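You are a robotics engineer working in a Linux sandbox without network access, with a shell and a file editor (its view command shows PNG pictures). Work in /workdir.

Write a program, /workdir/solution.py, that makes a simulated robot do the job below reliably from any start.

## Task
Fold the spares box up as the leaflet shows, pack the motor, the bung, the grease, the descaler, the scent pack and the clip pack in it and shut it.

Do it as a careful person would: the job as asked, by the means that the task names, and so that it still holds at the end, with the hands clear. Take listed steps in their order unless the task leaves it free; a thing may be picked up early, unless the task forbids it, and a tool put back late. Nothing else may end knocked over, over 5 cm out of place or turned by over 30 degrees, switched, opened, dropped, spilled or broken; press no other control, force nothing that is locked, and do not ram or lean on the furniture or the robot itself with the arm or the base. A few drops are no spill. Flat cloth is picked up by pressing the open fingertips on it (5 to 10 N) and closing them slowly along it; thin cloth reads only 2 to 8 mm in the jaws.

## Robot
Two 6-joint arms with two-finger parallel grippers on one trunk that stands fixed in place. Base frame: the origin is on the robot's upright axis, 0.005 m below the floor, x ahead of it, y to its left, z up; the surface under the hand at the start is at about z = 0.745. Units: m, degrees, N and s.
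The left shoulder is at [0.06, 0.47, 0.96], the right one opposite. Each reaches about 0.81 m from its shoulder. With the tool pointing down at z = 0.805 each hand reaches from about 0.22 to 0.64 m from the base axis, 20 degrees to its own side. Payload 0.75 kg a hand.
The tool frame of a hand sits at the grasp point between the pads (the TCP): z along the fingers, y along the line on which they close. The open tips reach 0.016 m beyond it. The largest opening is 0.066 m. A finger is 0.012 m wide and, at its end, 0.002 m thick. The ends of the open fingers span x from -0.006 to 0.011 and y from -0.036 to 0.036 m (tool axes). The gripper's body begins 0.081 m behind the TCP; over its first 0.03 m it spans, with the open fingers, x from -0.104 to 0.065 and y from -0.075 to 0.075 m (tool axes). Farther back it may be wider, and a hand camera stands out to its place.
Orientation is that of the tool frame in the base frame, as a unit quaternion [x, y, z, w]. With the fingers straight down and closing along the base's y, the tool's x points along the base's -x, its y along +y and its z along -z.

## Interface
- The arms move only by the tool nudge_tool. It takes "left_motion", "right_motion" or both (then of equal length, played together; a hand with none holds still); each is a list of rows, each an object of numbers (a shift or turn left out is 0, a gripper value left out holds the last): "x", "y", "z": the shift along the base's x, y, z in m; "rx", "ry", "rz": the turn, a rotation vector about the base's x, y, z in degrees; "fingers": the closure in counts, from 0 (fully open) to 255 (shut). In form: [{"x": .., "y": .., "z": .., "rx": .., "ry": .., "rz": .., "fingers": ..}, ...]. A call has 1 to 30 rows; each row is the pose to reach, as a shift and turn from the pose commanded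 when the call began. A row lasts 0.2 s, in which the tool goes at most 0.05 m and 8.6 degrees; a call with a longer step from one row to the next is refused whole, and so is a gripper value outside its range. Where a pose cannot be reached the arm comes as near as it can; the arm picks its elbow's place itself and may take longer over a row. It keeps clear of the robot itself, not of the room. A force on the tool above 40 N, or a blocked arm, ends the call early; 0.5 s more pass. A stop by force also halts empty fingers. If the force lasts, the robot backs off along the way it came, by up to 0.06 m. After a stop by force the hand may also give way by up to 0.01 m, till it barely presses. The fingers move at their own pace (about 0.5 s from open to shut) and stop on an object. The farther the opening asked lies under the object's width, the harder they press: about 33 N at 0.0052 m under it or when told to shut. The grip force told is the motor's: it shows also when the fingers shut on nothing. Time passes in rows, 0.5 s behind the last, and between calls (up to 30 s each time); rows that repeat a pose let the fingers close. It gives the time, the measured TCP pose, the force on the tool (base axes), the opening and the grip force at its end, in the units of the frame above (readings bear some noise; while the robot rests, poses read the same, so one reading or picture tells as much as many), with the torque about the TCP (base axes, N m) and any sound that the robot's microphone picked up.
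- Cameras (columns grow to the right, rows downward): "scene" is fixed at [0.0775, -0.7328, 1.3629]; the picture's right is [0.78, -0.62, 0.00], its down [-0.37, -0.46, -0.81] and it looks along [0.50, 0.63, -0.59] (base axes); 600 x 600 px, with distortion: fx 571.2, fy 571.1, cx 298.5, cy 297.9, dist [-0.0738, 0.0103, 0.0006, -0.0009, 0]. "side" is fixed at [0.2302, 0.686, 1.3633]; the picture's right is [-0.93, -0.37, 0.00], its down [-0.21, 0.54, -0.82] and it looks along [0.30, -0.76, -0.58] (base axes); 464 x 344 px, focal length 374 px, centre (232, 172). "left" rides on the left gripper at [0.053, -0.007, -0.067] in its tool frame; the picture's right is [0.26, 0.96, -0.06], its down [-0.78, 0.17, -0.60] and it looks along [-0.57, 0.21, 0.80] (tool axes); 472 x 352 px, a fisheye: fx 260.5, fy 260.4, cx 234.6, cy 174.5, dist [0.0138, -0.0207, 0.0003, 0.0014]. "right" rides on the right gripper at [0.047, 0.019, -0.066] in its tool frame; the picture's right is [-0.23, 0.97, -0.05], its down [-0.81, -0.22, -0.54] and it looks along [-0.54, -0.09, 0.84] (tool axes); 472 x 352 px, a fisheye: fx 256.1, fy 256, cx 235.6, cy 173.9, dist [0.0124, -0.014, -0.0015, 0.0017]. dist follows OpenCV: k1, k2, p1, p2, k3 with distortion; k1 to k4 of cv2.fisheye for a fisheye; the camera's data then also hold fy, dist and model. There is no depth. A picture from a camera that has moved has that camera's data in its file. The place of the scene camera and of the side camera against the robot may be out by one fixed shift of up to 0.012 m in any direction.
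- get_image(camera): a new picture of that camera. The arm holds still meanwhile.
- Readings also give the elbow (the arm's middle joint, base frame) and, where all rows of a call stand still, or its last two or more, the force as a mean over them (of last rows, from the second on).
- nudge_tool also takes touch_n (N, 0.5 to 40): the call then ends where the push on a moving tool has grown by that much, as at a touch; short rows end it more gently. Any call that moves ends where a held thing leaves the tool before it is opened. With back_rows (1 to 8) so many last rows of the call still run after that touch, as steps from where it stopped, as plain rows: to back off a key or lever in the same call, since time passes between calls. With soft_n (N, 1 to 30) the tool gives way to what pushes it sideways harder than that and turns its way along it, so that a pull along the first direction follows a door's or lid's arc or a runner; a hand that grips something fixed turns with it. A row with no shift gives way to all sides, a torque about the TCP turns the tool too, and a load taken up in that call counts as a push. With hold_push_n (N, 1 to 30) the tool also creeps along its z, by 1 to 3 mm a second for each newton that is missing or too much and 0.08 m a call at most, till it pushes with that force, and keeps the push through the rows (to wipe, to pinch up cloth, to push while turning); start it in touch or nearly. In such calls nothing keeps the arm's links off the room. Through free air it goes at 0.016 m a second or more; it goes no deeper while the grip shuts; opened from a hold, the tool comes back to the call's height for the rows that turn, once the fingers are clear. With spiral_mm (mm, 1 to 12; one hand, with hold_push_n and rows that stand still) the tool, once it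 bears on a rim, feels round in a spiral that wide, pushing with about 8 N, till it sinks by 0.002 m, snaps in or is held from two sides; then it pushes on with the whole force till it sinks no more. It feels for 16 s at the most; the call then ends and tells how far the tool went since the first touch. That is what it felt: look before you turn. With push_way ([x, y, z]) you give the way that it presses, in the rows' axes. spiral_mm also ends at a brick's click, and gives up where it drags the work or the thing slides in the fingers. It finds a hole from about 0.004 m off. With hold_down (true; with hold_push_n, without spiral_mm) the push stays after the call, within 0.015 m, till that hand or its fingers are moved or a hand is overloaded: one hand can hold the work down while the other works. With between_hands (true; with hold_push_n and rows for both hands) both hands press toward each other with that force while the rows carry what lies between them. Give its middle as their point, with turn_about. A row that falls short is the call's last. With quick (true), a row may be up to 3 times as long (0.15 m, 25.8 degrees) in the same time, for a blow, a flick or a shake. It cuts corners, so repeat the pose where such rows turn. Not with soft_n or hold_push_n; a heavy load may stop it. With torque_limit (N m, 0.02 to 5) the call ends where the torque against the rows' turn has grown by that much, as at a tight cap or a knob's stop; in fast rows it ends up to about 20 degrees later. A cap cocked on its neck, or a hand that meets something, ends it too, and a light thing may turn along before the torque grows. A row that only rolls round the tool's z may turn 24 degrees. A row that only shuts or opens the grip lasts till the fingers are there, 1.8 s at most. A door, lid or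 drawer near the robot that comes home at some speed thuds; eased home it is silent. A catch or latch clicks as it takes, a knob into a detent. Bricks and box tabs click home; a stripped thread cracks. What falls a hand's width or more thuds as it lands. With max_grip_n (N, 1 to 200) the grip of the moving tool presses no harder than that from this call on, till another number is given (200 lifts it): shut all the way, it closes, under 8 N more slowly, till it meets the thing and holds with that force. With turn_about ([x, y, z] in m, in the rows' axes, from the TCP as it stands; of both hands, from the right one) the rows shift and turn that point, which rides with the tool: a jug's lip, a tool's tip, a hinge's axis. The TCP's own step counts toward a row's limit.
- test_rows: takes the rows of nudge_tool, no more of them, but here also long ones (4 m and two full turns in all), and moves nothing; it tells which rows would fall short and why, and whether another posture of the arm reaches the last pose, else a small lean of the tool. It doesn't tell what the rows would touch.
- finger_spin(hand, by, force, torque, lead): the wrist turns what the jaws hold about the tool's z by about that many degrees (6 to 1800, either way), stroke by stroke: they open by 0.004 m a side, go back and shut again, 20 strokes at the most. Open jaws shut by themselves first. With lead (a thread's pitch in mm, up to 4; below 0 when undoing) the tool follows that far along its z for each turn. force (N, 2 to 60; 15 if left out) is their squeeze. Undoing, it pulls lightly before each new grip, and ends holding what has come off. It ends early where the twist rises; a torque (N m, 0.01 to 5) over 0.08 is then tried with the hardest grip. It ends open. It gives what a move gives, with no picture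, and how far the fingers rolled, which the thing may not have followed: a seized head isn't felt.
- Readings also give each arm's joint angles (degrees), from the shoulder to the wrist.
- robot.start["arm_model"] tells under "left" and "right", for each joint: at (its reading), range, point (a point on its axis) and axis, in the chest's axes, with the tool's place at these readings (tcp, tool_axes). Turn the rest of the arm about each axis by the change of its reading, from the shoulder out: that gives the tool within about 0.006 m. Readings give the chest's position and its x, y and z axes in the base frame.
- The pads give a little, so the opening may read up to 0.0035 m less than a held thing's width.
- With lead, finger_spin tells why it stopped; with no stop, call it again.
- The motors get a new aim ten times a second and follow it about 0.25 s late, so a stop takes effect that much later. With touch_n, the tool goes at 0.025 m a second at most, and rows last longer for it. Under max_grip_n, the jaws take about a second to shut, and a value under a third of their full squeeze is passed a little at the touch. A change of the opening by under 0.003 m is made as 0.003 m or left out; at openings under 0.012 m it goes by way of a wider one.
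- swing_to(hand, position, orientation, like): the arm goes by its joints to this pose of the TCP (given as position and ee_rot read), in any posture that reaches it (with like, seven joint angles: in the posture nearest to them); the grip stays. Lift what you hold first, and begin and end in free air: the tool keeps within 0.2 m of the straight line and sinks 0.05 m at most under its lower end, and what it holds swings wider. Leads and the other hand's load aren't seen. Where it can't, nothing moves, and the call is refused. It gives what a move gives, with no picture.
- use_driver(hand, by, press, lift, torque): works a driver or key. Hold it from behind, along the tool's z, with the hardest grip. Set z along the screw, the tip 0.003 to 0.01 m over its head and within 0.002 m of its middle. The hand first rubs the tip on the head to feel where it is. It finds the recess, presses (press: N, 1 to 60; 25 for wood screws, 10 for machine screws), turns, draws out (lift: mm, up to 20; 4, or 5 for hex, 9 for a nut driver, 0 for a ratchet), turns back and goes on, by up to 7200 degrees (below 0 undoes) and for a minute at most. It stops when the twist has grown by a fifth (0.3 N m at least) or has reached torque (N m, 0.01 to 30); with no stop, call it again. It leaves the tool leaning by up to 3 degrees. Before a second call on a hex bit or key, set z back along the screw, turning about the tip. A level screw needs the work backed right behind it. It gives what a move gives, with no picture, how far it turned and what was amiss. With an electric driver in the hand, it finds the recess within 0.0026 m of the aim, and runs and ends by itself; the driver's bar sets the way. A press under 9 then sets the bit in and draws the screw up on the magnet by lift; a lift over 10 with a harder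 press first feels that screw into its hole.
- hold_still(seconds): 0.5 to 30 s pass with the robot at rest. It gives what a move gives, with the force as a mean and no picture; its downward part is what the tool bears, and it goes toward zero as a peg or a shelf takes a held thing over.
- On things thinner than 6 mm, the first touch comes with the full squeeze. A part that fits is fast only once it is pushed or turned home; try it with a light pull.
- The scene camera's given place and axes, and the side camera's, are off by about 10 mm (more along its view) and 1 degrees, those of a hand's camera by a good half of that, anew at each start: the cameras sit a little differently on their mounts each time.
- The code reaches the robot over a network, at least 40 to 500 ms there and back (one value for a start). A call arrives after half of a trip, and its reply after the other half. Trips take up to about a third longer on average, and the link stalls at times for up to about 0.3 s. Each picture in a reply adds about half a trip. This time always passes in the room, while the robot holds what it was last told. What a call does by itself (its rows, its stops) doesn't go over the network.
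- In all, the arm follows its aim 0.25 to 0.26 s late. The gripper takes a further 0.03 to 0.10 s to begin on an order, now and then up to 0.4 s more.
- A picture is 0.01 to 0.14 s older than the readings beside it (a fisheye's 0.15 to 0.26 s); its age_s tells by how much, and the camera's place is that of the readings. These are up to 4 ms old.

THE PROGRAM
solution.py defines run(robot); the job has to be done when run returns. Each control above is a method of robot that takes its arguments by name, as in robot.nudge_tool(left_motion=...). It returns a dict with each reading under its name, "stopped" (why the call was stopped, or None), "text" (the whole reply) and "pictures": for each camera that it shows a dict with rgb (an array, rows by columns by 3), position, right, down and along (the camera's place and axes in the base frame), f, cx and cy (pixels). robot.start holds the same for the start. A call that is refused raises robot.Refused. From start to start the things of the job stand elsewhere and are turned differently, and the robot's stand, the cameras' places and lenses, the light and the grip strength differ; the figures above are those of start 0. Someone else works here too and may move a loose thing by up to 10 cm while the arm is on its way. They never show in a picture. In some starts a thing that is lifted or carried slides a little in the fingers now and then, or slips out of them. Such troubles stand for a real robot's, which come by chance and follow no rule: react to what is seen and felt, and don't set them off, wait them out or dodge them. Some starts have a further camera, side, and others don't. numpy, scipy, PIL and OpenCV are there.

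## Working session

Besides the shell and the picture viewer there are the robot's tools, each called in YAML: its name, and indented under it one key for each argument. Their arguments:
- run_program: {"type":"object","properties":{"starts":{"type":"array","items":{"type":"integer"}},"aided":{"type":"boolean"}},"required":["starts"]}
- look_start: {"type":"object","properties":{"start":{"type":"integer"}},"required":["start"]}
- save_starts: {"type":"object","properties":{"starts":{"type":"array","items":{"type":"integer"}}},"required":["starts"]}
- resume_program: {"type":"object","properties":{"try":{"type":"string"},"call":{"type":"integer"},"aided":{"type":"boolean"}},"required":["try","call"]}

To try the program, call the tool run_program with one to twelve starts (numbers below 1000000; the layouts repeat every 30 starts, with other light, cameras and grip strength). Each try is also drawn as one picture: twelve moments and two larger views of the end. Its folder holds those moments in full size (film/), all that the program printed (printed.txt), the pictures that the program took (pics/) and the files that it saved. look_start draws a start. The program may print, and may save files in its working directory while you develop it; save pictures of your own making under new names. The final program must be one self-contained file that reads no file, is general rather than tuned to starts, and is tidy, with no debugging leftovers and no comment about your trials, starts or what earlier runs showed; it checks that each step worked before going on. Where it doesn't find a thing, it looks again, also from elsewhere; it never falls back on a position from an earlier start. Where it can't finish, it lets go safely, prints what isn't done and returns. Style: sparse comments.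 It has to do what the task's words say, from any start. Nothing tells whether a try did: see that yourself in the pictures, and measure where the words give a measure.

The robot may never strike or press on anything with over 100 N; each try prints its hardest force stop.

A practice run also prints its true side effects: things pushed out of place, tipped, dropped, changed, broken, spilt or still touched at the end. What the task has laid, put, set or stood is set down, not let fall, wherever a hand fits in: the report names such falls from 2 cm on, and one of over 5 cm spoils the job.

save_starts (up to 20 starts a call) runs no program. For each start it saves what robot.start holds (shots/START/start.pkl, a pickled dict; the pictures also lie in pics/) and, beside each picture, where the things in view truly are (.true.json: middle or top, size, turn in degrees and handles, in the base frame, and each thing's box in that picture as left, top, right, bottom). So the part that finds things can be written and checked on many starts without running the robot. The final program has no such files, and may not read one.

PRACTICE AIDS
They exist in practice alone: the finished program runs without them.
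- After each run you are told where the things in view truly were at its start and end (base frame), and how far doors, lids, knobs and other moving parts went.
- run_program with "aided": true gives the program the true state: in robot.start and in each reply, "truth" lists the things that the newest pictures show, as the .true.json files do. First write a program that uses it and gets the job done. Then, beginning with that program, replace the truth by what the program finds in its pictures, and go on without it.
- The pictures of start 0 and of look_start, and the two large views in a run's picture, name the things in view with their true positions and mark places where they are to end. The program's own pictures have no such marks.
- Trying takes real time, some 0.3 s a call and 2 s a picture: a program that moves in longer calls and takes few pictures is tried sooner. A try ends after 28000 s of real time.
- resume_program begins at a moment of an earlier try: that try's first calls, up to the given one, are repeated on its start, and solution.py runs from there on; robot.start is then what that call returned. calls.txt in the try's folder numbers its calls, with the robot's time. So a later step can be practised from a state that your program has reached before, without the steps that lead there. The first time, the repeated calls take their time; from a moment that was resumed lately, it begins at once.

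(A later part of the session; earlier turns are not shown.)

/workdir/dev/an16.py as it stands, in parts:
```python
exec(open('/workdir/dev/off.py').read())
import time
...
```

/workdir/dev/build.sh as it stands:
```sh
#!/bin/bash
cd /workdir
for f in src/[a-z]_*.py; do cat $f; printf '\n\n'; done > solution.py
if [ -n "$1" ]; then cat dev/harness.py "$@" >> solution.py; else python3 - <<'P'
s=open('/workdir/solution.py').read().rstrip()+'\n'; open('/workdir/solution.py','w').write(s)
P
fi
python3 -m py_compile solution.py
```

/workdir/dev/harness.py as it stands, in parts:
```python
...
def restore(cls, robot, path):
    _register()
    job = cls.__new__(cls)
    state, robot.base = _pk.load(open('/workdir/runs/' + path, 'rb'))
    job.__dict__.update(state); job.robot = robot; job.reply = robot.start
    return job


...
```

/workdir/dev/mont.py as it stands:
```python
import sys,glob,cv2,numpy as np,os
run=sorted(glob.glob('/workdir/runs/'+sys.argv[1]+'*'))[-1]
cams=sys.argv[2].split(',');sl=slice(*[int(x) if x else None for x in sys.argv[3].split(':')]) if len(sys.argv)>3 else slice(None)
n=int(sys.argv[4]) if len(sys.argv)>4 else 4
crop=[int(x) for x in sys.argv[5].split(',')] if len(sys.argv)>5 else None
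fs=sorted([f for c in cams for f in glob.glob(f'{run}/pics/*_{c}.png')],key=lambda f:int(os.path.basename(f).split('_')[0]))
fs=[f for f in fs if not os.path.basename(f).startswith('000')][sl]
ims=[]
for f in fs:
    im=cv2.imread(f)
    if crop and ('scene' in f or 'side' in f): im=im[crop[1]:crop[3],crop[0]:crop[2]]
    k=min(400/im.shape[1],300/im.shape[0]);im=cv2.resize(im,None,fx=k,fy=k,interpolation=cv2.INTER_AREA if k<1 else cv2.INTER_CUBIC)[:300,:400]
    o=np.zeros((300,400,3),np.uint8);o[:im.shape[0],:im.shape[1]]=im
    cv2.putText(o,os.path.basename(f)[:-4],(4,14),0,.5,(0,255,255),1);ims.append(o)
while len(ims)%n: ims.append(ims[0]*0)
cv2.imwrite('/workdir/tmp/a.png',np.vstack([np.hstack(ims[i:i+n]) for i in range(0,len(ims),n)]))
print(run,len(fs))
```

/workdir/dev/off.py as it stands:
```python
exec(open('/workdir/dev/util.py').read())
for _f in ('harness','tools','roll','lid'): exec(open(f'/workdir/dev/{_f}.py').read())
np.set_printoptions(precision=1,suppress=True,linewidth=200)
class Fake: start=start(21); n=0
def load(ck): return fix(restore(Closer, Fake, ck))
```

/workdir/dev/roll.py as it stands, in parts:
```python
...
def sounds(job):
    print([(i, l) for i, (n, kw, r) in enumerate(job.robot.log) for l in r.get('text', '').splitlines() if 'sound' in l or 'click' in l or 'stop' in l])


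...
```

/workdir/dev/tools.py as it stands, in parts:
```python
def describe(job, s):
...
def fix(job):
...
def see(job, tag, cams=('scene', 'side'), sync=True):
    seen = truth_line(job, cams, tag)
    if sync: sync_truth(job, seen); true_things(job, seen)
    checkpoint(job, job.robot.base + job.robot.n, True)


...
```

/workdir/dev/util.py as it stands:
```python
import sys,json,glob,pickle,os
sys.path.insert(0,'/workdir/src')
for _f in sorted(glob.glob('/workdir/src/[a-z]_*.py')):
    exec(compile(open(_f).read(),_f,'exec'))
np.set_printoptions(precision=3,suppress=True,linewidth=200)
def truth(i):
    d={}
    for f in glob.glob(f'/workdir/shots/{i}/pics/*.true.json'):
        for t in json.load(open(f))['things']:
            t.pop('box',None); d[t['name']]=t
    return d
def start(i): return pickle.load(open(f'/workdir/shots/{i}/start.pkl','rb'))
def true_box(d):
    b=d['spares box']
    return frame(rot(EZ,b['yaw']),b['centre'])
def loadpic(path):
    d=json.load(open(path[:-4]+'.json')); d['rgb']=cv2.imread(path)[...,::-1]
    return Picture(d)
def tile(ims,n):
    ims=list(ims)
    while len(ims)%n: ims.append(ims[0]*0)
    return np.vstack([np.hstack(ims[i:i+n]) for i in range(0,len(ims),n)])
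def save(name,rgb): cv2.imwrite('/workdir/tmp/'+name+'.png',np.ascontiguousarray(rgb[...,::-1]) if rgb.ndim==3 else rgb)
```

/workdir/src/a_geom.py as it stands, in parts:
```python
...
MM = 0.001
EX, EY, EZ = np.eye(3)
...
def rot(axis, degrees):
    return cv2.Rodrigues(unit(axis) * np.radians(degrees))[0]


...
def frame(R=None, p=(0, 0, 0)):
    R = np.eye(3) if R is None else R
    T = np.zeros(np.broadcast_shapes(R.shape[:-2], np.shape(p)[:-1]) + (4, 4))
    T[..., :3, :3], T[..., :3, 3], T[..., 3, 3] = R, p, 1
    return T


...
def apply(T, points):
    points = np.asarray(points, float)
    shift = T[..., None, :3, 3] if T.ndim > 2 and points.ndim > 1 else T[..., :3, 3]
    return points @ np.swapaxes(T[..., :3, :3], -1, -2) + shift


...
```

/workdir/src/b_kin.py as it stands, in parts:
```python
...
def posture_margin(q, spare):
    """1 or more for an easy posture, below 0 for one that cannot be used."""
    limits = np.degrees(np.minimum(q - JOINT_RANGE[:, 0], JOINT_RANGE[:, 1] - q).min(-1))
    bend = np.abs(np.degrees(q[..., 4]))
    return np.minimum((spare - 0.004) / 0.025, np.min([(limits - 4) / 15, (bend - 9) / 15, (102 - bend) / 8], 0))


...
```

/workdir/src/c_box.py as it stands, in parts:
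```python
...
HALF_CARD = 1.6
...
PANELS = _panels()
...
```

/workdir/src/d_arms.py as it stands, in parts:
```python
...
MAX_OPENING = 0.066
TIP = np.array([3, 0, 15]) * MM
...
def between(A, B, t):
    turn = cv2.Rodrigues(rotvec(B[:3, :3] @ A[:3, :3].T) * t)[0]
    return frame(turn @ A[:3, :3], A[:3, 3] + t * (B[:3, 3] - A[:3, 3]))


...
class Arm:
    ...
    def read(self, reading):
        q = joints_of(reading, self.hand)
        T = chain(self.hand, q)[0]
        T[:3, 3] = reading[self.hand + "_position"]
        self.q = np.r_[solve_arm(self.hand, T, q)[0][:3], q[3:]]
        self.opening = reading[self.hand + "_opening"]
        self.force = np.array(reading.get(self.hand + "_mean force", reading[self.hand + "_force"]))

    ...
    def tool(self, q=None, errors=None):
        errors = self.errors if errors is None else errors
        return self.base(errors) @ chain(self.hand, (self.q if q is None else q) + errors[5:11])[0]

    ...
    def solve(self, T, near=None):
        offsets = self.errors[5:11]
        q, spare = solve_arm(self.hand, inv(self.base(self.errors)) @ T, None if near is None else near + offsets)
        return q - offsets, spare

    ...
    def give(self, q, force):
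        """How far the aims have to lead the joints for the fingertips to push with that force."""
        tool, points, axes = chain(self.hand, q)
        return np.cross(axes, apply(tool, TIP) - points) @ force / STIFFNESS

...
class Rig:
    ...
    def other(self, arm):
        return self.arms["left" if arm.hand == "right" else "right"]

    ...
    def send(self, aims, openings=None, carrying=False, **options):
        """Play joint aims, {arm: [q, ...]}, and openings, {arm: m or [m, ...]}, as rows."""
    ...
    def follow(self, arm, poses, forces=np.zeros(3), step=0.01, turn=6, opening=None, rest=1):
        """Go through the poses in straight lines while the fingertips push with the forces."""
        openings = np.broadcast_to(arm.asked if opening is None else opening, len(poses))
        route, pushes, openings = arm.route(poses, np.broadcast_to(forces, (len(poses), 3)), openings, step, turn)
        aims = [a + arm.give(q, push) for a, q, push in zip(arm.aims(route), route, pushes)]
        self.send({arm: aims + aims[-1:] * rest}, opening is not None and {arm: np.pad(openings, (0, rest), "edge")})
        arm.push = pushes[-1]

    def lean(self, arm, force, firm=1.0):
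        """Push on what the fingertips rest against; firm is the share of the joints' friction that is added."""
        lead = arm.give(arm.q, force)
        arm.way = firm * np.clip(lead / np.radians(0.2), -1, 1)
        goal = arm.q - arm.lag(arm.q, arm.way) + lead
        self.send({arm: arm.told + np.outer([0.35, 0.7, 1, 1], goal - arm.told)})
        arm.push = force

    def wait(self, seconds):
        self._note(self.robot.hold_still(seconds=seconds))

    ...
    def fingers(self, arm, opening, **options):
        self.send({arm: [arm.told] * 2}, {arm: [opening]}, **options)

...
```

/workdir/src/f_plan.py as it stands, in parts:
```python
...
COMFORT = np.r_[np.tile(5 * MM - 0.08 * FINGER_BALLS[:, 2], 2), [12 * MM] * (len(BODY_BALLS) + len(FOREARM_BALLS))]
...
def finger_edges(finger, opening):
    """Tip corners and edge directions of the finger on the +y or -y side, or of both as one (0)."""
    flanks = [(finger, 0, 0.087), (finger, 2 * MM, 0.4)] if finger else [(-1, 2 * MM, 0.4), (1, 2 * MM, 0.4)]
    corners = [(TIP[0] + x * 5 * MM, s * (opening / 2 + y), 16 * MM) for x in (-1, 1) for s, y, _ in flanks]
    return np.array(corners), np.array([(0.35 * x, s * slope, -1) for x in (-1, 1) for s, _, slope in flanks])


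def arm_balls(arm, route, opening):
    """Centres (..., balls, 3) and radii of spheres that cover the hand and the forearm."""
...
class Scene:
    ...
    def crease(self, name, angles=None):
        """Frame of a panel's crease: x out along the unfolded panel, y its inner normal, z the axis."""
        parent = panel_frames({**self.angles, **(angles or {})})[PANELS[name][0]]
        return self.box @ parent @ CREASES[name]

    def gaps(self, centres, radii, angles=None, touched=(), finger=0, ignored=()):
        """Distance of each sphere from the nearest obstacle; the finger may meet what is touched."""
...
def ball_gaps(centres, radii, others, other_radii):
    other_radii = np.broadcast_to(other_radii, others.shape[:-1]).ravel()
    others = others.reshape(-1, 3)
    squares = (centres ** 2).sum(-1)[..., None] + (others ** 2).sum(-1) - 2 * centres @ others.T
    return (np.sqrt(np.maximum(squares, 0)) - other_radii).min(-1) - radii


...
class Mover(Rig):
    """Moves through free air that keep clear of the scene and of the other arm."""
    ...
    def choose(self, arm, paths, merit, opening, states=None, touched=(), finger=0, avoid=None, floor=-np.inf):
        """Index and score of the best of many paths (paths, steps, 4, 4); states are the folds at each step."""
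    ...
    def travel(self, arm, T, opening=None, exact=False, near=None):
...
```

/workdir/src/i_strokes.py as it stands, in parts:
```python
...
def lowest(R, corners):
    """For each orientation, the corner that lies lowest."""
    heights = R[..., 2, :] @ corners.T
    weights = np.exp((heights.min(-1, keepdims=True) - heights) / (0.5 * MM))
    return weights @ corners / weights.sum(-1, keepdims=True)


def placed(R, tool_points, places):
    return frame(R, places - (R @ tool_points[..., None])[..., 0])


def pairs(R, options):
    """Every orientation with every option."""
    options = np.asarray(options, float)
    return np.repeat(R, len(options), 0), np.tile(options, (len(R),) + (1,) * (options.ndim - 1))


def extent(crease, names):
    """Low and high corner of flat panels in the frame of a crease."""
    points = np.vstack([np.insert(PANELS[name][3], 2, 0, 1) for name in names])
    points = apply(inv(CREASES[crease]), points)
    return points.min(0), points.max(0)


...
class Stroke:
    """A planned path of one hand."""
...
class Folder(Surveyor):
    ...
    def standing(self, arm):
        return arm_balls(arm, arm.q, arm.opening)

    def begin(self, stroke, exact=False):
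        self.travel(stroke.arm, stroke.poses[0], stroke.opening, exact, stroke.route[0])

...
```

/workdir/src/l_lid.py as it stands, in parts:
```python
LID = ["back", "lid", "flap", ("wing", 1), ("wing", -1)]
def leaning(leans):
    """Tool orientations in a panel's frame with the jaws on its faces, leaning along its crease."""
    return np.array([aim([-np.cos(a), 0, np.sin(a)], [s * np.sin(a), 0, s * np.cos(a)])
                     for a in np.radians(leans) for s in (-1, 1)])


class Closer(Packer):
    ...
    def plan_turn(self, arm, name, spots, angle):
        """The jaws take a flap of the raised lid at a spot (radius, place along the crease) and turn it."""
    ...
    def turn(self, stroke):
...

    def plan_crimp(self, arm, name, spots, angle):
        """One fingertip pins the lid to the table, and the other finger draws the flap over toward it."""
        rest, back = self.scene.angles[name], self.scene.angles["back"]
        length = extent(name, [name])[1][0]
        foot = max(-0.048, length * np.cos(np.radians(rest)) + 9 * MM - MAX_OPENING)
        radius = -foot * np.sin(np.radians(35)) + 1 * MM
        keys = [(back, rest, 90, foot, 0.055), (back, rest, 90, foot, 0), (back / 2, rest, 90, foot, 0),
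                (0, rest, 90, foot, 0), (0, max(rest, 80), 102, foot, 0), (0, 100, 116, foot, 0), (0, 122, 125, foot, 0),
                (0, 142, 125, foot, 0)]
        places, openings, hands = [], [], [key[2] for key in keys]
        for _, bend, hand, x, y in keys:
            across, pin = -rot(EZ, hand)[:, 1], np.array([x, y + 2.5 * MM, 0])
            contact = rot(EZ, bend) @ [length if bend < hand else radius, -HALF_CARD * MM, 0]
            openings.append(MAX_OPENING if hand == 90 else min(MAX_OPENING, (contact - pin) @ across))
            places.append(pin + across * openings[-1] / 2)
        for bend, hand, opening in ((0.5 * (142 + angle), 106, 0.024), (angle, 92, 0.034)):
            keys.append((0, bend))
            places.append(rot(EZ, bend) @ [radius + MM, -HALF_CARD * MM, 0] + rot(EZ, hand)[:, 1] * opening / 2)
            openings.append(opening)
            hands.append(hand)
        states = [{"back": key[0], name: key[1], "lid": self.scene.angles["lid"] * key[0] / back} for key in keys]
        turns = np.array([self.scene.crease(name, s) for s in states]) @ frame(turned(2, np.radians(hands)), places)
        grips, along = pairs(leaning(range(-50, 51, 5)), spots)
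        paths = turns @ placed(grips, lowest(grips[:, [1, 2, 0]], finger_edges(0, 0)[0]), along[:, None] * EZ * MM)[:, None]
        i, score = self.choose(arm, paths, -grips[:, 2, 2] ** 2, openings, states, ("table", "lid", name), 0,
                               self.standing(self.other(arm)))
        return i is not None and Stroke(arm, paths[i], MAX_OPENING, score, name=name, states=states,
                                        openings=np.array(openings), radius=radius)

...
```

```bash
cd /workdir; python3 - <<'P'
s=open('src/l_lid.py').read()
a=s.index('    def plan_crimp(')
s=s[:a]+'''    def plan_jaws(self, arm, frames, spots, openings, states, touched, **more):
        """Fingertips either side of each frame's origin, the hand out along its x, at one of the spots along its z."""
        grips, along = pairs(leaning(range(-50, 51, 5)), spots)
        tips = lowest(grips[:, [1, 2, 0]], finger_edges(0, 0)[0])
        paths = frames @ placed(grips, tips, along[:, None] * EZ * MM)[:, None]
        i, score = self.choose(arm, paths, -grips[:, 2, 2] ** 2 - 0.005 * abs(along - spots[0]), openings, states,
                               touched, 0, self.standing(self.other(arm)))
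        return i is not None and Stroke(arm, paths[i], openings[0], score, states=states, openings=np.array(openings),
                                        tip=tips[i], **more)

    def plan_crimp(self, arm, name, spots):
        """One fingertip pins the lid to the table, and the other finger draws the wing over toward it."""
        rest, back = self.scene.angles[name], self.scene.angles["back"]
        length = extent(name, [name])[1][0]
        foot = max(-0.036, length * np.cos(np.radians(rest)) + 8 * MM - MAX_OPENING)
        keys = [(back, rest, 90, 0.055), (back, rest, 90, 0), (back / 2, rest, 90, 0), (0, rest, 90, 0),
                (0, max(rest, 80), 102, 0), (0, 100, 116, 0), (0, 122, 125, 0), (0, 155, 125, 0)]
        frames, openings, states = [], [], []
        for raised, bend, hand, height in keys:
            across, pin = -rot(EZ, hand)[:, 1], np.array([foot, height + 2.5 * MM, 0])
            span = (rot(EZ, bend) @ [length, -HALF_CARD * MM, 0] - pin) @ across
            openings.append(MAX_OPENING if hand == 90 else np.clip(span, 0.011, MAX_OPENING))
            states.append({"back": raised, "lid": self.scene.angles["lid"] * bool(raised), name: bend})
            frames.append(self.scene.crease(name, states[-1]) @ frame(rot(EZ, hand), pin + across * openings[-1] / 2))
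        return self.plan_jaws(arm, np.array(frames), spots, openings, states, ("table", "lid", name), name=name)

    def crimp(self, stroke):
        arm, poses, openings = stroke.arm, stroke.poses, stroke.openings
        self.begin(stroke)
        self.follow(arm, poses[1:4], np.outer([0, -0.5, -2], EZ), rest=0)
        self.lean(arm, -16 * EZ, 0.5)
        self.follow(arm, poses[4:7], -16 * EZ, step=0.004, turn=3, opening=openings[4:7], rest=0)
        self.follow(arm, poses[7:], -16 * EZ, step=0.002, opening=openings[7:], rest=15)
        self.probe("flat")
        self.follow(arm, [*poses[6:2:-1], frame(None, 0.06 * EZ) @ poses[3]], np.outer([-12, -10, -6, 0, 0], EZ),
                    opening=[*openings[6:2:-1], MAX_OPENING])
        self.scene.angles.update({stroke.name: 90, "back": 0, "lid": 0})

    def plan_raise(self, arm):
        """The jaws take a wing and lift the lid by it."""
        best = None
        states = [{"back": a} for a in (0, *np.linspace(0, 85, 7))]
        for name in (("wing", -1), ("wing", 1)):
            grips, at = pairs(leaning(range(-85, 86, 5)), [np.array([26, 0, -name[1] * y]) * MM for y in (225, 205)])
            turns = np.array([self.scene.crease(name, s) for s in states]) @ frame(rot(EZ, self.scene.angles[name]))
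            paths = turns @ placed(grips, TIP, at)[:, None]
            paths[:, 0] = frame(None, 0.035 * EZ) @ paths[:, 0]
            i, score = self.choose(arm, paths, -0.5 * grips[:, 2, 2] ** 2, [0.024] * 2 + [3 * MM] * 6, states, [name], 0,
                                   self.standing(self.other(arm)), best.score if best else -np.inf)
            if i is not None:
                best = Stroke(arm, paths[i], 0.024, score, name=name, states=states)
        return best

    def plan_lowering(self, arm):
        """The upper finger pushes the lid over; the lower one ends up behind the back wall."""
        back = self.scene.angles["back"]
        keys = [(back - 5, 0, 175, 30), (back - 5, 0, 135, 30), ((back + 90) / 2, 5, 135, 35), (90, 10, 130, 42),
                (90, 30, 105, 48), (90, 45, 70, 51), (90, 53, 56, 48), (90, 62, 50, 45), (90, 69, 52, 49), (90, 76, 54, 55)]
        states = [{"back": key[0], "lid": key[1]} for key in keys]
        H, frames = self.scene.crease("back"), []
        for raised, lid, radius, hand in keys:
            tip = rot(EZ, raised) @ [51, 0, 0] + rot(EZ, raised + lid) @ [radius, -2, 0]
            if lid > 60:
                hand = np.degrees(np.arcsin((2.5 - tip[0]) * MM / MAX_OPENING))
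            frames.append(H @ frame(rot(EZ, hand), tip * MM - rot(EZ, hand)[:, 1] * MAX_OPENING / 2))
        states[:2] = {}, {}
        return self.plan_jaws(arm, np.array(frames), [0], [MAX_OPENING] * len(keys), states, LID)

    def plan_tuck(self, arm):
        """The shut fingertips push the lid's flap in behind the front wall."""
        rest = self.scene.angles["flap"]
        keys = [(62, rest, 22), (62, rest, 2), (63, (rest + 106) / 2, 2), (64, 106, 2), (71, 106, 2), (78, 104, 2)]
        states = [{"back": 90, "lid": lid, "flap": flap} for lid, flap, _ in keys]
        places = [apply(self.scene.crease("flap", s), rot(EZ, flap) @ [25, -off, 0] * MM) for s, (_, flap, off) in zip(states, keys)]
        frames = frame(self.scene.crease("back")[:3, :3] @ rot(EZ, 142), np.array(places))
        return self.plan_jaws(arm, frames, [0], [0] * len(keys), states, LID + ["rim", "inner", "front"])
'''
open('src/l_lid.py','w').write(s)
s=open('src/d_arms.py').read()
s=s.replace('''    def lean(self''','''    def together(self, moves, count):
        """Move both hands at once: {arm: (poses, force)}, with count rows from each pose to the next."""
        aims = {}
        for arm, (poses, force) in moves.items():
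            route = [arm.solve(between(A, B, (i + 1) / count), arm.q)[0] for A, B in zip(poses, poses[1:]) for i in range(count)]
            aims[arm] = [a + arm.give(q, force) for a, q in zip(arm.aims(route), route)]
            arm.push = force
        self.send(aims)

    def lean(self''')
open('src/d_arms.py','w').write(s)
P
cat > dev/an17.py <<'P'
exec(open('/workdir/dev/off.py').read())
job,L,R=load('042_start21/ck_424.pkl')
B0=job.scene.box.copy()
for dx,dy,yaw in ((0,0,0),(0,-.05,0),(0.04,0,0),(0,0,12),(0,0,-12),(0,0.05,0)):
  job.scene.box=frame(None,[dx,dy,0])@B0@frame(rot(EZ,yaw)); o=[]
  job.scene.angles.update({'back':36,('wing',1):58,('wing',-1):58,'flap':0})
  st=job.plan_turn(L,'flap',[(28,0),(28,20),(28,-20)],135); o+=[st and (round(st.score,1),[round(v) for v in st.states[-1].values()])]
  job.scene.angles['flap']=72
  for s in (1,-1):
    n=('wing',s)
    st=job.plan_crimp(L,n,[-s*225,-s*205]); o+=[st and round(st.score,1)]
    job.scene.angles.update({n:92,'back':0})
  st=job.plan_raise(L); o+=['raise',st and (round(st.score,1),st.name)]
  for b in (25,35):
    job.scene.angles['back']=b; st=job.plan_lowering(L); o+=[st and round(st.score,1)]
  st=job.plan_tuck(R); o+=[st and round(st.score,1)]
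  print(dx,dy,yaw,str(o).replace('np.float64',''))
P
python3 dev/an17.py
```

```text
0 0 0 [((-0.2), [135, 4]), (-1.1), (-0.0), 'raise', None, (-0.1), (-0.1), (-0.2)]
0 -0.05 0 [((-0.3), [135, 4]), (-1.3), (-0.0), 'raise', None, (-0.2), (-0.2), (-0.2)]
0.04 0 0 [((-0.2), [135, 4]), (-1.3), (-0.0), 'raise', None, (-0.1), (-0.1), (-0.2)]
0 0 12 [((-0.3), [135, 4]), (-1.5), (-0.0), 'raise', None, (-0.2), (-0.2), (-0.2)]
0 0 -12 [((-0.2), [135, 18]), (-1.2), (-0.1), 'raise', ((-3.4), ('wing', -1)), (-0.1), (-0.1), (-0.2)]
0 0.05 0 [((-0.2), [135, 4]), (-0.9), (-0.0), 'raise', ((-2.7), ('wing', -1)), (-0.1), (-0.1), (-0.2)]
```

```bash
cd /workdir; python3 - <<'P'
s=open('src/l_lid.py').read()
s=s.replace('''        states = [{"back": a} for a in (0, *np.linspace(0, 85, 7))]
        for name in (("wing", -1), ("wing", 1)):
''','''        for name, angle in ((("wing", s), a) for a in (85, 75, 65, 55) for s in (-1, 1)):
            states = [{"back": a} for a in (0, *np.linspace(0, angle, 7))]
''').replace("for y in (225, 205)])","for y in (225, 205, 190)])").replace("np.array([26, 0,","np.array([28, 0,").replace('''paths, -0.5 * grips[:, 2, 2] ** 2, [0.024]''','''paths, (angle - 85) / 25 - 0.5 * grips[:, 2, 2] ** 2, [0.024]''')
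open('src/l_lid.py','w').write(s)
P
sed -i "s/(round(st.score,1),st.name)/(round(st.score,1),st.name,st.states[-1])/" dev/an17.py; python3 dev/an17.py
```

```text
0 0 0 [((-0.2), [135, 4]), (-1.1), (-0.0), 'raise', ((-1.2), ('wing', -1), {'back': (65.0)}), (-0.1), (-0.1), (-0.2)]
0 -0.05 0 [((-0.3), [135, 4]), (-1.3), (-0.0), 'raise', ((-1.3), ('wing', -1), {'back': (65.0)}), (-0.2), (-0.2), (-0.2)]
0.04 0 0 [((-0.2), [135, 4]), (-1.3), (-0.0), 'raise', ((-1.2), ('wing', -1), {'back': (65.0)}), (-0.1), (-0.1), (-0.2)]
0 0 12 [((-0.3), [135, 4]), (-1.5), (-0.0), 'raise', ((-1.4), ('wing', -1), {'back': (65.0)}), (-0.2), (-0.2), (-0.2)]
0 0 -12 [((-0.2), [135, 18]), (-1.2), (-0.1), 'raise', ((-0.8), ('wing', -1), {'back': (75.0)}), (-0.1), (-0.1), (-0.2)]
0 0.05 0 [((-0.2), [135, 4]), (-0.9), (-0.0), 'raise', ((-0.9), ('wing', -1), {'back': (75.0)}), (-0.1), (-0.1), (-0.2)]
```

```bash
cd /workdir; cat > dev/e22.py <<'P'
def experiment(robot):
    job, L, R = fix(restore(Closer, robot, '044_start21/ck_445.pkl')); job.terse = 1
    job.turn(describe(job, job.plan_turn(L, ('wing', -1), [(28, y) for y in (250, 230, 205)], 125)))
    see(job, 'turned', ('side',))
    job.turn(describe(job, job.plan_turn(L, 'flap', [(28, 0), (28, 20), (28, -20)], 135)))
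    see(job, 'turned', ('side',))
    for s in (1, -1):
        job.crimp(describe(job, job.plan_crimp(L, ('wing', s), [-s * 225, -s * 205])))
        see(job, 'crimped', ('left',))
    st = describe(job, job.plan_raise(L))
    job.begin(st); job.follow(L, st.poses[1:2]); job.fingers(L, 0); job.follow(L, st.poses[2:], step=0.015, rest=15)
    job.probe('raised')
    job.follow(L, st.poses[-2:2:-1], step=0.015); job.fingers(L, 0.024); job.follow(L, [frame(None, EZ * 0.05) @ st.poses[3]])
    see(job, 'rest', ('left', 'side'))
    closing(job, L, R)
P
cat > dev/close.py <<'P'
def closing(job, L, R):
    low, tuck = describe(job, job.plan_lowering(L)), describe(job, job.plan_tuck(R))
    B = job.scene.box; ahead = B[:3, 1]
    job.travel(R, frame(None, -ahead * 0.03) @ tuck.poses[0], 0, near=tuck.route[0])
    job.begin(low)
    job.follow(L, low.poses[1:4], step=0.012); job.probe('up')
    job.follow(L, low.poses[4:6], step=0.008); job.probe('45')
    job.follow(L, low.poses[6:8], -2 * EZ, step=0.005); see(job, '62', ('right', 'side'), False)
    job.follow(R, tuck.poses[:4], np.outer([0, 0, 4, 5], ahead), step=0.005); see(job, 'pushed', ('right',), False)
    job.together({L: (low.poses[7:], -3 * EZ), R: (tuck.poses[3:], 5 * ahead)}, 5); see(job, 'tucked', ('right', 'side'), False)
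    job.follow(R, [frame(None, -ahead * 0.03 + EZ * 0.01) @ tuck.poses[-1]]); see(job, 'off', ('right',), False)
    T = frame(tuck.poses[0, :3, :3], apply(B, [0, -0.05, 0.053]) - tuck.poses[0, :3, :3] @ TIP)
    job.follow(R, [frame(None, -ahead * 0.05 + EZ * 0.05) @ T, frame(None, EZ * 0.05) @ T], rest=0)
    job.follow(R, [T], -4 * EZ, step=0.005); job.lean(R, -7 * EZ); see(job, 'pressed', ('right', 'left'), False)
    job.follow(R, [frame(None, EZ * 0.05) @ T]); job.follow(L, [L.tool() @ frame(None, -0.07 * EZ)])
    see(job, 'free', ('right', 'left', 'side')); sounds(job)
    job.wait(10); see(job, 'later', ('right', 'left'))
P
dev/build.sh dev/tools.py dev/roll.py dev/close.py dev/e22.py
```

```text
(no output)
```

resume_program:
  try: "044_start21"
  call: 445
  aided: true

```text
start 21: the program ran to its end; ended at 1287 s after 48 calls; force stops 0; side effects: none; picture: runs/046_start21/film.png
truly, at the start (base frame, m): spares box middle [0.398, 0.012, 0.747], turned -2.0 degrees; motor middle [0.555, 0.48, 0.76], turned 17.0 degrees; spares box inside top [0.398, 0.013, 0.748], turned -2.0 degrees; bung middle [0.4, 0.423, 0.756], turned 64.0 degrees; grease middle [0.532, -0.232, 0.756], turned 166.0 degrees; descaler middle [0.581, 0.314, 0.757], turned 69.0 degrees; scent pack middle [0.711, -0.208, 0.758], turned 161.0 degrees; clip pack middle [0.424, -0.312, 0.754], turned -153.0 degrees; spares box wall top middle [0.392, -0.124, 0.747], turned to -0.0 degrees (shut 90.0, open 0.0); spares box front wall middle [0.393, -0.096, 0.747], turned to -0.0 degrees (shut 90.0, open 0.0); spares box left front ear middle [0.277, -0.091, 0.747], turned to -0.0 degrees (shut 90.0, open 0.0); spares box inner wall middle [0.391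, -0.153, 0.747], turned to -0.0 degrees (shut 90.0, open 0.0); spares box left side middle [0.28, 0.016, 0.747], turned to -0.0 degrees (shut 90.0, open 0.0); spares box left back ear middle [0.285, 0.123, 0.747], turned to 0.0 degrees (shut 90.0, open 0.0); spares box left lid wing middle [0.299, 0.228, 0.747], turned to 0.0 degrees (shut 90.0, open 0.0); spares box right front ear middle [0.51, -0.1, 0.747], turned to -0.0 degrees (shut 90.0, open 0.0)
truly, at the end (base frame, m): spares box middle [0.41, 0.015, 0.747], turned -2.0 degrees; motor middle [0.463, 0.053, 0.763], turned 28.0 degrees; spares box inside top [0.41, 0.017, 0.748], turned -2.0 degrees; bung middle [0.413, 0.063, 0.759], turned 179.0 degrees; grease middle [0.357, -0.008, 0.759], turned 179.0 degrees; descaler middle [0.46, -0.007, 0.76], turned -92.0 degrees; scent pack middle [0.361, 0.055, 0.761], turned 88.0 degrees; clip pack middle [0.402, -0.009, 0.757], turned 89.0 degrees; spares box left lid wing middle [0.332, 0.226, 0.785], turned to 94.8 degrees (shut 90.0, open 0.0); spares box wall top middle [0.408, -0.063, 0.798], turned to 88.4 degrees (shut 90.0, open 0.0); spares box front wall middle [0.408, -0.066, 0.772], turned to 89.4 degrees (shut 90.0, open 0.0); spares box inner wall middle [0.408, -0.059, 0.773], turned to 90.8 degrees (shut 90.0, open 0.0); spares box lid middle [0.417, 0.223, 0.765], turned to -1.5 degrees (shut 90.0, open 0.0); spares box left back ear middle [0.35, 0.095, 0.773], turned to 91.3 degrees (shut 90.0, open 0.0); spares box lid flap middle [0.42, 0.304, 0.796], turned to 69.1 degrees (shut 90.0, open 0.0); spares box back wall middle [0.414, 0.122, 0.751], turned to 9.2 degrees (shut 90.0, open 0.0)
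truly, parts that move: spares box wall top turns from 90 (shut) to 0 (open) degrees: -0 at the start, -0 to 88.4 on the way, 88.4 at the end; spares box front wall turns from 90 (shut) to 0 (open) degrees: -0 at the start, -0 to 89.4 on the way, 89.4 at the end; spares box left front ear turns from 90 (shut) to 0 (open) degrees: -0 at the start, -0 to -0 on the way, -0 at the end; spares box inner wall turns from 90 (shut) to 0 (open) degrees: -0 at the start, -0 to 90.8 on the way, 90.8 at the end; spares box left side turns from 90 (shut) to 0 (open) degrees: -0 at the start, -0 to 89.2 on the way, 89.2 at the end; spares box left back ear turns from 90 (shut) to 0 (open) degrees: 0 at the start, 0 to 91.4 on the way, 91.3 at the end; spares box left lid wing turns from 90 (shut) to 0 (open) degrees: 0 at the start, -0.4 to 164.7 on the way, 94.8 at the end; spares box right front ear turns from 90 (shut) to 0 (open) degrees: -0 at the start, -0 to 89.6 on the way, 89.6 at the end
   plan left ('wing', -1) az -103 tilt 39 roll 146 open 36 score -1.34 [-75.2 207.7 114.5] [-21.  13. 122. -47.  56. -91.] [0. 0.]
  turned 2 #451 box (([1.6,6.6,1.4]),1,0) Bwall=32 LLwing=114 lid=1 Lflap=1 RBear=86 RLwing=58
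turned #455 box (([1.6,8.6,1.4]),1,0) Bwall=34 LLwing=57 Lflap=1 RBear=86 RLwing=58
   plan left flap az 90 tilt 48 roll 90 open 36 score -0.20 [  0.  264.   30.5] [-45.  50.  79.  37.  90. -52.] [0. 0.]
  turned 2 #461 box (([0.6,5.6,1.4]),1,0) Bwall=3 LLwing=57 Lflap=134 RBear=86 RLwing=58
turned #465 box (([-0.4,6.6,1.4]),1,0) Bwall=14 LLwing=57 Lflap=69 RBear=86 RLwing=58
   plan left ('wing', 1) az 17 tilt 36 roll 104 open 66 score -0.19 [ 56.5 225.    5.7] [-43.  35. 110.  72.  34.  -9.] [0. 0.]
  flat 12 #471 box (([-0.4,5.6,1.4]),1,0) LLwing=57 Lflap=69 RBear=86 RLwing=159
crimped #473 box (([-1.4,4.6,1.4]),2,0) LLwing=57 Lflap=69 RBear=86 RLwing=92
   plan left ('wing', -1) az 180 tilt 35 roll 90 open 66 score -0.00 [-56.8 225.    5.7] [ -29.   46.   86.  -12.   82. -107.] [0. 0.]
  flat 10 #480 box (([-0.4,5.6,1.4]),1,0) LLwing=165 Lflap=69 RBear=86 RLwing=92
crimped #482 box (([1.6,3.6,1.4]),0,0) LLwing=95 Lflap=69 RBear=86 RLwing=92
   plan left ('wing', -1) az 100 tilt 25 roll 5 open 24 score -1.19 [-84.4 102.4 110. ] [ -58.   40.   69.   14.   95. -148.] [0. 0.]
  raised 2 #487 box (([3.6,-0.4,1.4]),2,0) Bwall=57 LLwing=94 lid=7 Lflap=69 RBear=87 RLwing=92
rest #492 box (([1.6,3.6,1.4]),1,0) Bwall=9 LLwing=95 lid=-2 Lflap=69 RBear=86 RLwing=92
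   NO PLAN
   plan right hold az 103 tilt 53 roll 98 open 0 score -0.21 [  0.  -68.9  57.7] [ 33.  40.  96.  77.  48. -26.] [0. 0.]
Traceback (most recent call last):
  File "solution.py", line 1438, in run
    experiment(r)
    ~~~~~~~~~~^^^
  File "solution.py", line 1643, in experiment
    closing(job, L, R)
    ~~~~~~~^^^^^^^^^^^
  File "solution.py", line 1616, in closing
    job.begin(low)
    ~~~~~~~~~^^^^^
  File "solution.py", line 1005, in begin
    self.travel(stroke.arm, stroke.poses[0], stroke.opening, exact, stroke.route[0])
                ^^^^^^^^^^
AttributeError: 'bool' object has no attribute 'arm'

real time 140
```

```bash
cd /workdir; python3 - <<'P'
s=open('src/l_lid.py').read()
a=s.index('        back = self.scene.angles["back"]\n        keys = [(back - 5'); b=s.index('    def plan_tuck')
s=s[:a]+'''        back = self.scene.angles["back"]
        keys = [(3, 0, 185, 26), (0.7, 0, 175, 26), (0.7, 0, 147 - back, 26), (25, 0, 133, 26), (55, 5, 133, 34),
                (90, 10, 130, 42), (90, 30, 105, 48), (90, 45, 70, 51), (90, 53, 56, 48), (90, 62, 50, 0), (90, 69, 52, 0),
                (90, 76, 54, 0)]
        states = [{}] * 3 + [{"back": key[0], "lid": key[1]} for key in keys[3:]]
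        openings = [0] * 4 + [MAX_OPENING / 2] + [MAX_OPENING] * 7
        H, frames = self.scene.crease("back"), []
        for (raised, lid, radius, hand), opening in zip(keys, openings):
            tip = (rot(EZ, raised) @ [51, 0, 0] + rot(EZ, raised + lid) @ [radius, -2, 0]) * MM
            R = rot(EZ, hand or np.degrees(np.arcsin((2.5 * MM - tip[0]) / MAX_OPENING)))
            frames.append(H @ frame(R, tip - R[:, 1] * opening / 2))
        return self.plan_jaws(arm, np.array(frames), [0], openings, states, LID + ["table"])

'''+s[b:]
open('src/l_lid.py','w').write(s)
s=open('dev/close.py').read()
s=s.replace("poses[6:8]","poses[8:10]").replace("poses[4:6]","poses[6:8]").replace("low.poses[1:4]","low.poses[1:6]").replace("poses[7:]","poses[9:]")
open('dev/close.py','w').write(s)
P
cat > dev/e23.py <<'P'
def experiment(robot):
    job, L, R = fix(restore(Closer, robot, '046_start21/ck_492.pkl')); job.terse = 1
    closing(job, L, R)
P
dev/build.sh dev/tools.py dev/roll.py dev/close.py dev/e23.py
```

```text
(no output)
```

resume_program:
  try: "046_start21"
  call: 492
  aided: true

```text
start 21: the program ran to its end; ended at 1287 s after 1 calls; force stops 0; side effects: none; picture: runs/047_start21/film.png
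truly, at the start (base frame, m): spares box middle [0.398, 0.012, 0.747], turned -2.0 degrees; motor middle [0.555, 0.48, 0.76], turned 17.0 degrees; spares box inside top [0.398, 0.013, 0.748], turned -2.0 degrees; bung middle [0.4, 0.423, 0.756], turned 64.0 degrees; grease middle [0.532, -0.232, 0.756], turned 166.0 degrees; descaler middle [0.581, 0.314, 0.757], turned 69.0 degrees; scent pack middle [0.711, -0.208, 0.758], turned 161.0 degrees; clip pack middle [0.424, -0.312, 0.754], turned -153.0 degrees; spares box wall top middle [0.392, -0.124, 0.747], turned to -0.0 degrees (shut 90.0, open 0.0); spares box front wall middle [0.393, -0.096, 0.747], turned to -0.0 degrees (shut 90.0, open 0.0); spares box left front ear middle [0.277, -0.091, 0.747], turned to -0.0 degrees (shut 90.0, open 0.0); spares box inner wall middle [0.391, -0.153, 0.747], turned to -0.0 degrees (shut 90.0, open 0.0); spares box left side middle [0.28, 0.016, 0.747], turned to -0.0 degrees (shut 90.0, open 0.0); spares box left back ear middle [0.285, 0.123, 0.747], turned to 0.0 degrees (shut 90.0, open 0.0); spares box left lid wing middle [0.299, 0.228, 0.747], turned to 0.0 degrees (shut 90.0, open 0.0); spares box right front ear middle [0.51, -0.1, 0.747], turned to -0.0 degrees (shut 90.0, open 0.0)
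truly, at the end (base frame, m): spares box middle [0.41, 0.015, 0.747], turned -2.0 degrees; motor middle [0.463, 0.053, 0.763], turned 28.0 degrees; spares box inside top [0.41, 0.017, 0.748], turned -2.0 degrees; bung middle [0.413, 0.063, 0.759], turned 179.0 degrees; grease middle [0.357, -0.008, 0.759], turned 179.0 degrees; descaler middle [0.46, -0.007, 0.76], turned -92.0 degrees; scent pack middle [0.361, 0.055, 0.761], turned 88.0 degrees; clip pack middle [0.402, -0.009, 0.757], turned 89.0 degrees; spares box left lid wing middle [0.332, 0.226, 0.785], turned to 94.8 degrees (shut 90.0, open 0.0); spares box wall top middle [0.408, -0.063, 0.798], turned to 88.4 degrees (shut 90.0, open 0.0); spares box front wall middle [0.408, -0.066, 0.772], turned to 89.4 degrees (shut 90.0, open 0.0); spares box inner wall middle [0.408, -0.059, 0.773], turned to 90.8 degrees (shut 90.0, open 0.0); spares box right front ear middle [0.47, -0.065, 0.773], turned to 89.6 degrees (shut 90.0, open 0.0); spares box lid middle [0.417, 0.223, 0.765], turned to -1.5 degrees (shut 90.0, open 0.0); spares box left back ear middle [0.35, 0.095, 0.773], turned to 91.3 degrees (shut 90.0, open 0.0); spares box lid flap middle [0.42, 0.304, 0.796], turned to 69.1 degrees (shut 90.0, open 0.0)
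truly, parts that move: spares box wall top turns from 90 (shut) to 0 (open) degrees: -0 at the start, -0 to 88.4 on the way, 88.4 at the end; spares box front wall turns from 90 (shut) to 0 (open) degrees: -0 at the start, -0 to 89.4 on the way, 89.4 at the end; spares box left front ear turns from 90 (shut) to 0 (open) degrees: -0 at the start, -0 to -0 on the way, -0 at the end; spares box inner wall turns from 90 (shut) to 0 (open) degrees: -0 at the start, -0 to 90.8 on the way, 90.8 at the end; spares box left side turns from 90 (shut) to 0 (open) degrees: -0 at the start, -0 to 89.2 on the way, 89.2 at the end; spares box left back ear turns from 90 (shut) to 0 (open) degrees: 0 at the start, 0 to 91.4 on the way, 91.3 at the end; spares box left lid wing turns from 90 (shut) to 0 (open) degrees: 0 at the start, -0.4 to 164.7 on the way, 94.8 at the end; spares box right front ear turns from 90 (shut) to 0 (open) degrees: -0 at the start, -0 to 89.6 on the way, 89.6 at the end
   NO PLAN
   plan right hold az 103 tilt 53 roll 98 open 0 score -0.21 [  0.  -68.9  57.7] [ 33.  40.  96.  77.  48. -26.] [0. 0.]
Traceback (most recent call last):
  File "solution.py", line 1438, in run
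    experiment(r)
    ~~~~~~~~~~^^^
  File "solution.py", line 1631, in experiment
    closing(job, L, R)
    ~~~~~~~^^^^^^^^^^^
  File "solution.py", line 1616, in closing
    job.begin(low)
    ~~~~~~~~~^^^^^
  File "solution.py", line 1005, in begin
    self.travel(stroke.arm, stroke.poses[0], stroke.opening, exact, stroke.route[0])
                ^^^^^^^^^^
AttributeError: 'bool' object has no attribute 'arm'

real time 2
```

```bash
cd /workdir; cat >> dev/off.py <<'P'
_choose=Mover.choose
def explain(self, arm, paths, merit, opening, states=None, touched=(), finger=0, avoid=None, floor=-np.inf):
    r=_choose(self, arm, paths, merit, opening, states, touched, finger, avoid, floor)
    if not len(paths): print('  why: no paths'); return r
    q, spare = arm.solve(paths, arm.solve(paths[:, paths.shape[1] // 2])[0][:, None]); pm=posture_margin(q, spare)
    i=r[0] if r[0] is not None else np.argmax(np.minimum(pm.min(1),0.5)*10+merit)
    print('  why',r,'merit %.1f'%merit[i],'posture',pm[i],np.degrees(q[i,pm[i].argmin()]).round())
    names=['table','stand',*self.scene.blocks,*PANELS,*self.scene.things]
    for k in range(paths.shape[1]):
        b=arm_balls(arm,q[i,k],np.broadcast_to(opening,paths.shape[1])[k])
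        g=np.array([self.scene.gaps(*b,states and states[k],touched,finger,[m for m in names if m!=n]) for n in names]+([(ball_gaps(*b,*avoid)-12*MM)*COMFORT/(25*MM)] if avoid else []))/COMFORT
        a,c=np.unravel_index(g.argmin(),g.shape)
        if g.min()<0.7: print('     step',k,getattr((names+['other arm'])[a],'name',(names+['other arm'])[a]),'ball',c,round(g.min(),2))
    return r
def why(on=True): Mover.choose=explain if on else _choose
P
python3 - <<'P'
exec(open('/workdir/dev/off.py').read())
job,L,R=load('046_start21/ck_492.pkl'); why(); job.plan_lowering(L)
P
```

```text
  why (None, -inf) merit -0.0 posture [1.3 1.2 1.2 2.1 3.  2.7 2.4 2.2 2.1 1.9 1.9 1.9] [  6.  48. 109. -68.  71.  69.]
     step 0 table ball 37 -1.29
     step 1 table ball 37 -2.09
     step 2 table ball 37 -2.13
```

```bash
cd /workdir; python3 - <<'P'
s=open('src/l_lid.py').read()
a=s.index('    def plan_lowering'); b=s.index('    def plan_tuck')
s=s[:a]+'''    def plan_lowering(self, arm):
        """The lower finger lifts the lid, the upper one takes over, and the lower one ends behind the back wall."""
        keys = [(10, 0, 172, 32, -1), (0.7, 0, 150, 32, -1), (0.7, 0, 138, 32, -1), (25, 0, 130, 30, -1),
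                (55, 5, 130, 30, -1), (90, 10, 130, 30, -1), (90, 35, 112, 30, -1), (90, 46, 70, 36, -1),
                (90, 46, 128, 51, 1), (90, 46, 70, 51, 1), (90, 53, 56, 48, 1), (90, 62, 50, 0, 1), (90, 69, 52, 0, 1),
                (90, 76, 54, 0, 1)]
        states = [{}] * 3 + [{"back": key[0], "lid": key[1]} for key in keys[3:]]
        H, frames = self.scene.crease("back"), []
        for raised, lid, radius, hand, finger in keys:
            tip = (rot(EZ, raised) @ [51, 0, 0] + rot(EZ, raised + lid) @ [radius, -2, 0]) * MM
            R = rot(EZ, hand or np.degrees(np.arcsin((2.5 * MM - tip[0]) / MAX_OPENING)))
            frames.append(H @ frame(R, tip - finger * R[:, 1] * MAX_OPENING / 2))
        return self.plan_jaws(arm, np.array(frames), [0], [MAX_OPENING] * len(keys), states, LID + ["table"])

'''+s[b:]
open('src/l_lid.py','w').write(s)
s=open('dev/close.py').read()
s=s.replace("poses[8:10]","poses[10:12]").replace("poses[6:8]","poses[6:10]").replace("poses[9:]","poses[11:]")
open('dev/close.py','w').write(s)
exec(open('/workdir/dev/off.py').read())
job,L,R=load('046_start21/ck_492.pkl'); why(); describe(job,job.plan_lowering(L))
P
dev/build.sh dev/tools.py dev/roll.py dev/close.py dev/e23.py
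```

```text
  why (np.int64(18), np.float64(-0.16007742039295428)) merit -0.0 posture [2.1 1.7 1.7 2.4 3.  2.7 2.2 2.1 2.1 2.  1.9 1.8 1.8 1.8] [ -4.  41. 110. -66.  66.  57.]
   plan left hold az -99 tilt 35 roll -97 open 66 score -0.16 [ 0.  56.9 47.3] [-37.  39.  89. -42.  47.   1.] [0. 0.]
```

resume_program:
  try: "046_start21"
  call: 492
  aided: true

```text
start 21: the program ran to its end; ended at 1318 s after 9 calls; force stops 1, the hardest at 40 N; side effects: spares lid is still touched; spares flap is still touched; picture: runs/048_start21/film.png
truly, at the start (base frame, m): spares box middle [0.398, 0.012, 0.747], turned -2.0 degrees; motor middle [0.555, 0.48, 0.76], turned 17.0 degrees; spares box inside top [0.398, 0.013, 0.748], turned -2.0 degrees; bung middle [0.4, 0.423, 0.756], turned 64.0 degrees; grease middle [0.532, -0.232, 0.756], turned 166.0 degrees; descaler middle [0.581, 0.314, 0.757], turned 69.0 degrees; scent pack middle [0.711, -0.208, 0.758], turned 161.0 degrees; clip pack middle [0.424, -0.312, 0.754], turned -153.0 degrees; spares box wall top middle [0.392, -0.124, 0.747], turned to -0.0 degrees (shut 90.0, open 0.0); spares box front wall middle [0.393, -0.096, 0.747], turned to -0.0 degrees (shut 90.0, open 0.0); spares box left front ear middle [0.277, -0.091, 0.747], turned to -0.0 degrees (shut 90.0, open 0.0); spares box inner wall middle [0.391, -0.153, 0.747], turned to -0.0 degrees (shut 90.0, open 0.0); spares box left side middle [0.28, 0.016, 0.747], turned to -0.0 degrees (shut 90.0, open 0.0); spares box left back ear middle [0.285, 0.123, 0.747], turned to 0.0 degrees (shut 90.0, open 0.0); spares box left lid wing middle [0.299, 0.228, 0.747], turned to 0.0 degrees (shut 90.0, open 0.0);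 spares box right front ear middle [0.51, -0.1, 0.747], turned to -0.0 degrees (shut 90.0, open 0.0)
truly, at the end (base frame, m): spares box middle [0.415, -0.03, 0.747], turned -3.0 degrees; motor middle [0.471, 0.002, 0.763], turned 28.0 degrees; spares box inside top [0.415, -0.028, 0.748], turned -3.0 degrees; bung middle [0.418, 0.019, 0.759], turned 178.0 degrees; grease middle [0.36, -0.052, 0.759], turned 179.0 degrees; descaler middle [0.464, -0.053, 0.76], turned -94.0 degrees; scent pack middle [0.359, -0.001, 0.761], turned 82.0 degrees; clip pack middle [0.406, -0.052, 0.757], turned 88.0 degrees; spares box lid middle [0.421, 0.094, 0.823], turned to 96.0 degrees (shut 90.0, open 0.0); spares box lid flap middle [0.42, 0.072, 0.883], turned to 132.0 degrees (shut 90.0, open 0.0); spares box wall top middle [0.411, -0.108, 0.798], turned to 88.4 degrees (shut 90.0, open 0.0); spares box right lid wing middle [0.506, 0.07, 0.824], turned to 91.9 degrees (shut 90.0, open 0.0); spares box left lid wing middle [0.335, 0.079, 0.824], turned to 95.3 degrees (shut 90.0, open 0.0); spares box right back ear middle [0.482, 0.047, 0.773], turned to 85.7 degrees (shut 90.0, open 0.0); spares box back wall middle [0.42, 0.077, 0.747], turned to -0.0 degrees (shut 90.0, open 0.0); spares box inner wall middle [0.411, -0.105, 0.773], turned to 90.8 degrees (shut 90.0, open 0.0)
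truly, parts that move: spares box wall top turns from 90 (shut) to 0 (open) degrees: -0 at the start, -0 to 88.4 on the way, 88.4 at the end; spares box front wall turns from 90 (shut) to 0 (open) degrees: -0 at the start, -0 to 89.4 on the way, 89.4 at the end; spares box left front ear turns from 90 (shut) to 0 (open) degrees: -0 at the start, -0 to -0 on the way, -0 at the end; spares box inner wall turns from 90 (shut) to 0 (open) degrees: -0 at the start, -0 to 90.8 on the way, 90.8 at the end; spares box left side turns from 90 (shut) to 0 (open) degrees: -0 at the start, -0 to 89.2 on the way, 89.2 at the end; spares box left back ear turns from 90 (shut) to 0 (open) degrees: 0 at the start, 0 to 91.3 on the way, 91.3 at the end; spares box left lid wing turns from 90 (shut) to 0 (open) degrees: 0 at the start, 0 to 102 on the way, 95.3 at the end; spares box right front ear turns from 90 (shut) to 0 (open) degrees: -0 at the start, -0 to -0 on the way, -0 at the end
   plan left hold az -99 tilt 35 roll -97 open 66 score -0.16 [ 0.  56.9 47.3] [-37.  39.  89. -42.  47.   1.] [0. 0.]
   plan right hold az 103 tilt 53 roll 98 open 0 score -0.21 [  0.  -68.9  57.7] [ 33.  40.  96.  77.  48. -26.] [0. 0.]
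  up 66 #498 box (([-0.4,5.6,1.4]),1,0) LLwing=95 lid=8 Lflap=69 RLwing=92
  45 66 #500 box (([-1.4,-27.4,1.4]),2,0) LLwing=102 lid=105 Lflap=132 RBear=110 RLwing=102
Traceback (most recent call last):
  File "solution.py", line 1437, in run
    experiment(r)
    ~~~~~~~~~~^^^
  File "solution.py", line 1630, in experiment
    closing(job, L, R)
    ~~~~~~~^^^^^^^^^^^
  File "solution.py", line 1618, in closing
    job.follow(L, low.poses[10:12], -2 * EZ, step=0.005); see(job, '62', ('right', 'side'), False)
    ~~~~~~~~~~^^^^^^^^^^^^^^^^^^^^^^^^^^^^^^^^^^^^^^^^^^
  File "solution.py", line 483, in follow
    self.send({arm: aims + aims[-1:] * rest}, opening is not None and {arm: np.pad(openings, (0, rest), "edge")})
    ~~~~~~~~~^^^^^^^^^^^^^^^^^^^^^^^^^^^^^^^^^^^^^^^^^^^^^^^^^^^^^^^^^^^^^^^^^^^^^^^^^^^^^^^^^^^^^^^^^^^^^^^^^^^^
  File "solution.py", line 475, in send
    raise Trouble(why)
devstate.Trouble: stopped in row 10 (left hand): the force on the tool passed its limit at 40 N (the readings are from after the stop); the commanded pose is now the measured one

real time 36
```

```bash
cd /workdir; ls runs/048_start21/film; cat > dev/film.py <<'P'
import sys,glob,cv2,numpy as np
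run=sorted(glob.glob('/workdir/runs/'+sys.argv[1]+'*'))[-1]
fs=sorted(glob.glob(run+'/film/*.png')+glob.glob(run+'/film/*.jpg')); c=[int(x) for x in sys.argv[2].split(',')]
sl=slice(*[int(x) if x else None for x in sys.argv[3].split(':')]) if len(sys.argv)>3 else slice(None)
ims=[cv2.resize(cv2.imread(f)[c[1]:c[3],c[0]:c[2]],(300,300*(c[3]-c[1])//(c[2]-c[0])),interpolation=cv2.INTER_CUBIC) for f in fs[sl]]
while len(ims)%4: ims.append(ims[0]*0)
cv2.imwrite('/workdir/tmp/a.png',np.vstack([np.hstack(ims[i:i+4]) for i in range(0,len(ims),4)]))
P
python3 dev/mont.py 048 left : 2; cp tmp/a.png tmp/b.png; python3 dev/film.py 048 200,150,440,390 4:12
```

```text
00_1281s.png
01_1281s.png
02_1281s.png
03_1281s.png
04_1281s.png
05_1281s.png
06_1318s.png
07_1318s.png
08_1318s.png
09_1318s.png
10_1318s.png
11_1318s.png
/workdir/runs/048_start21 2
```

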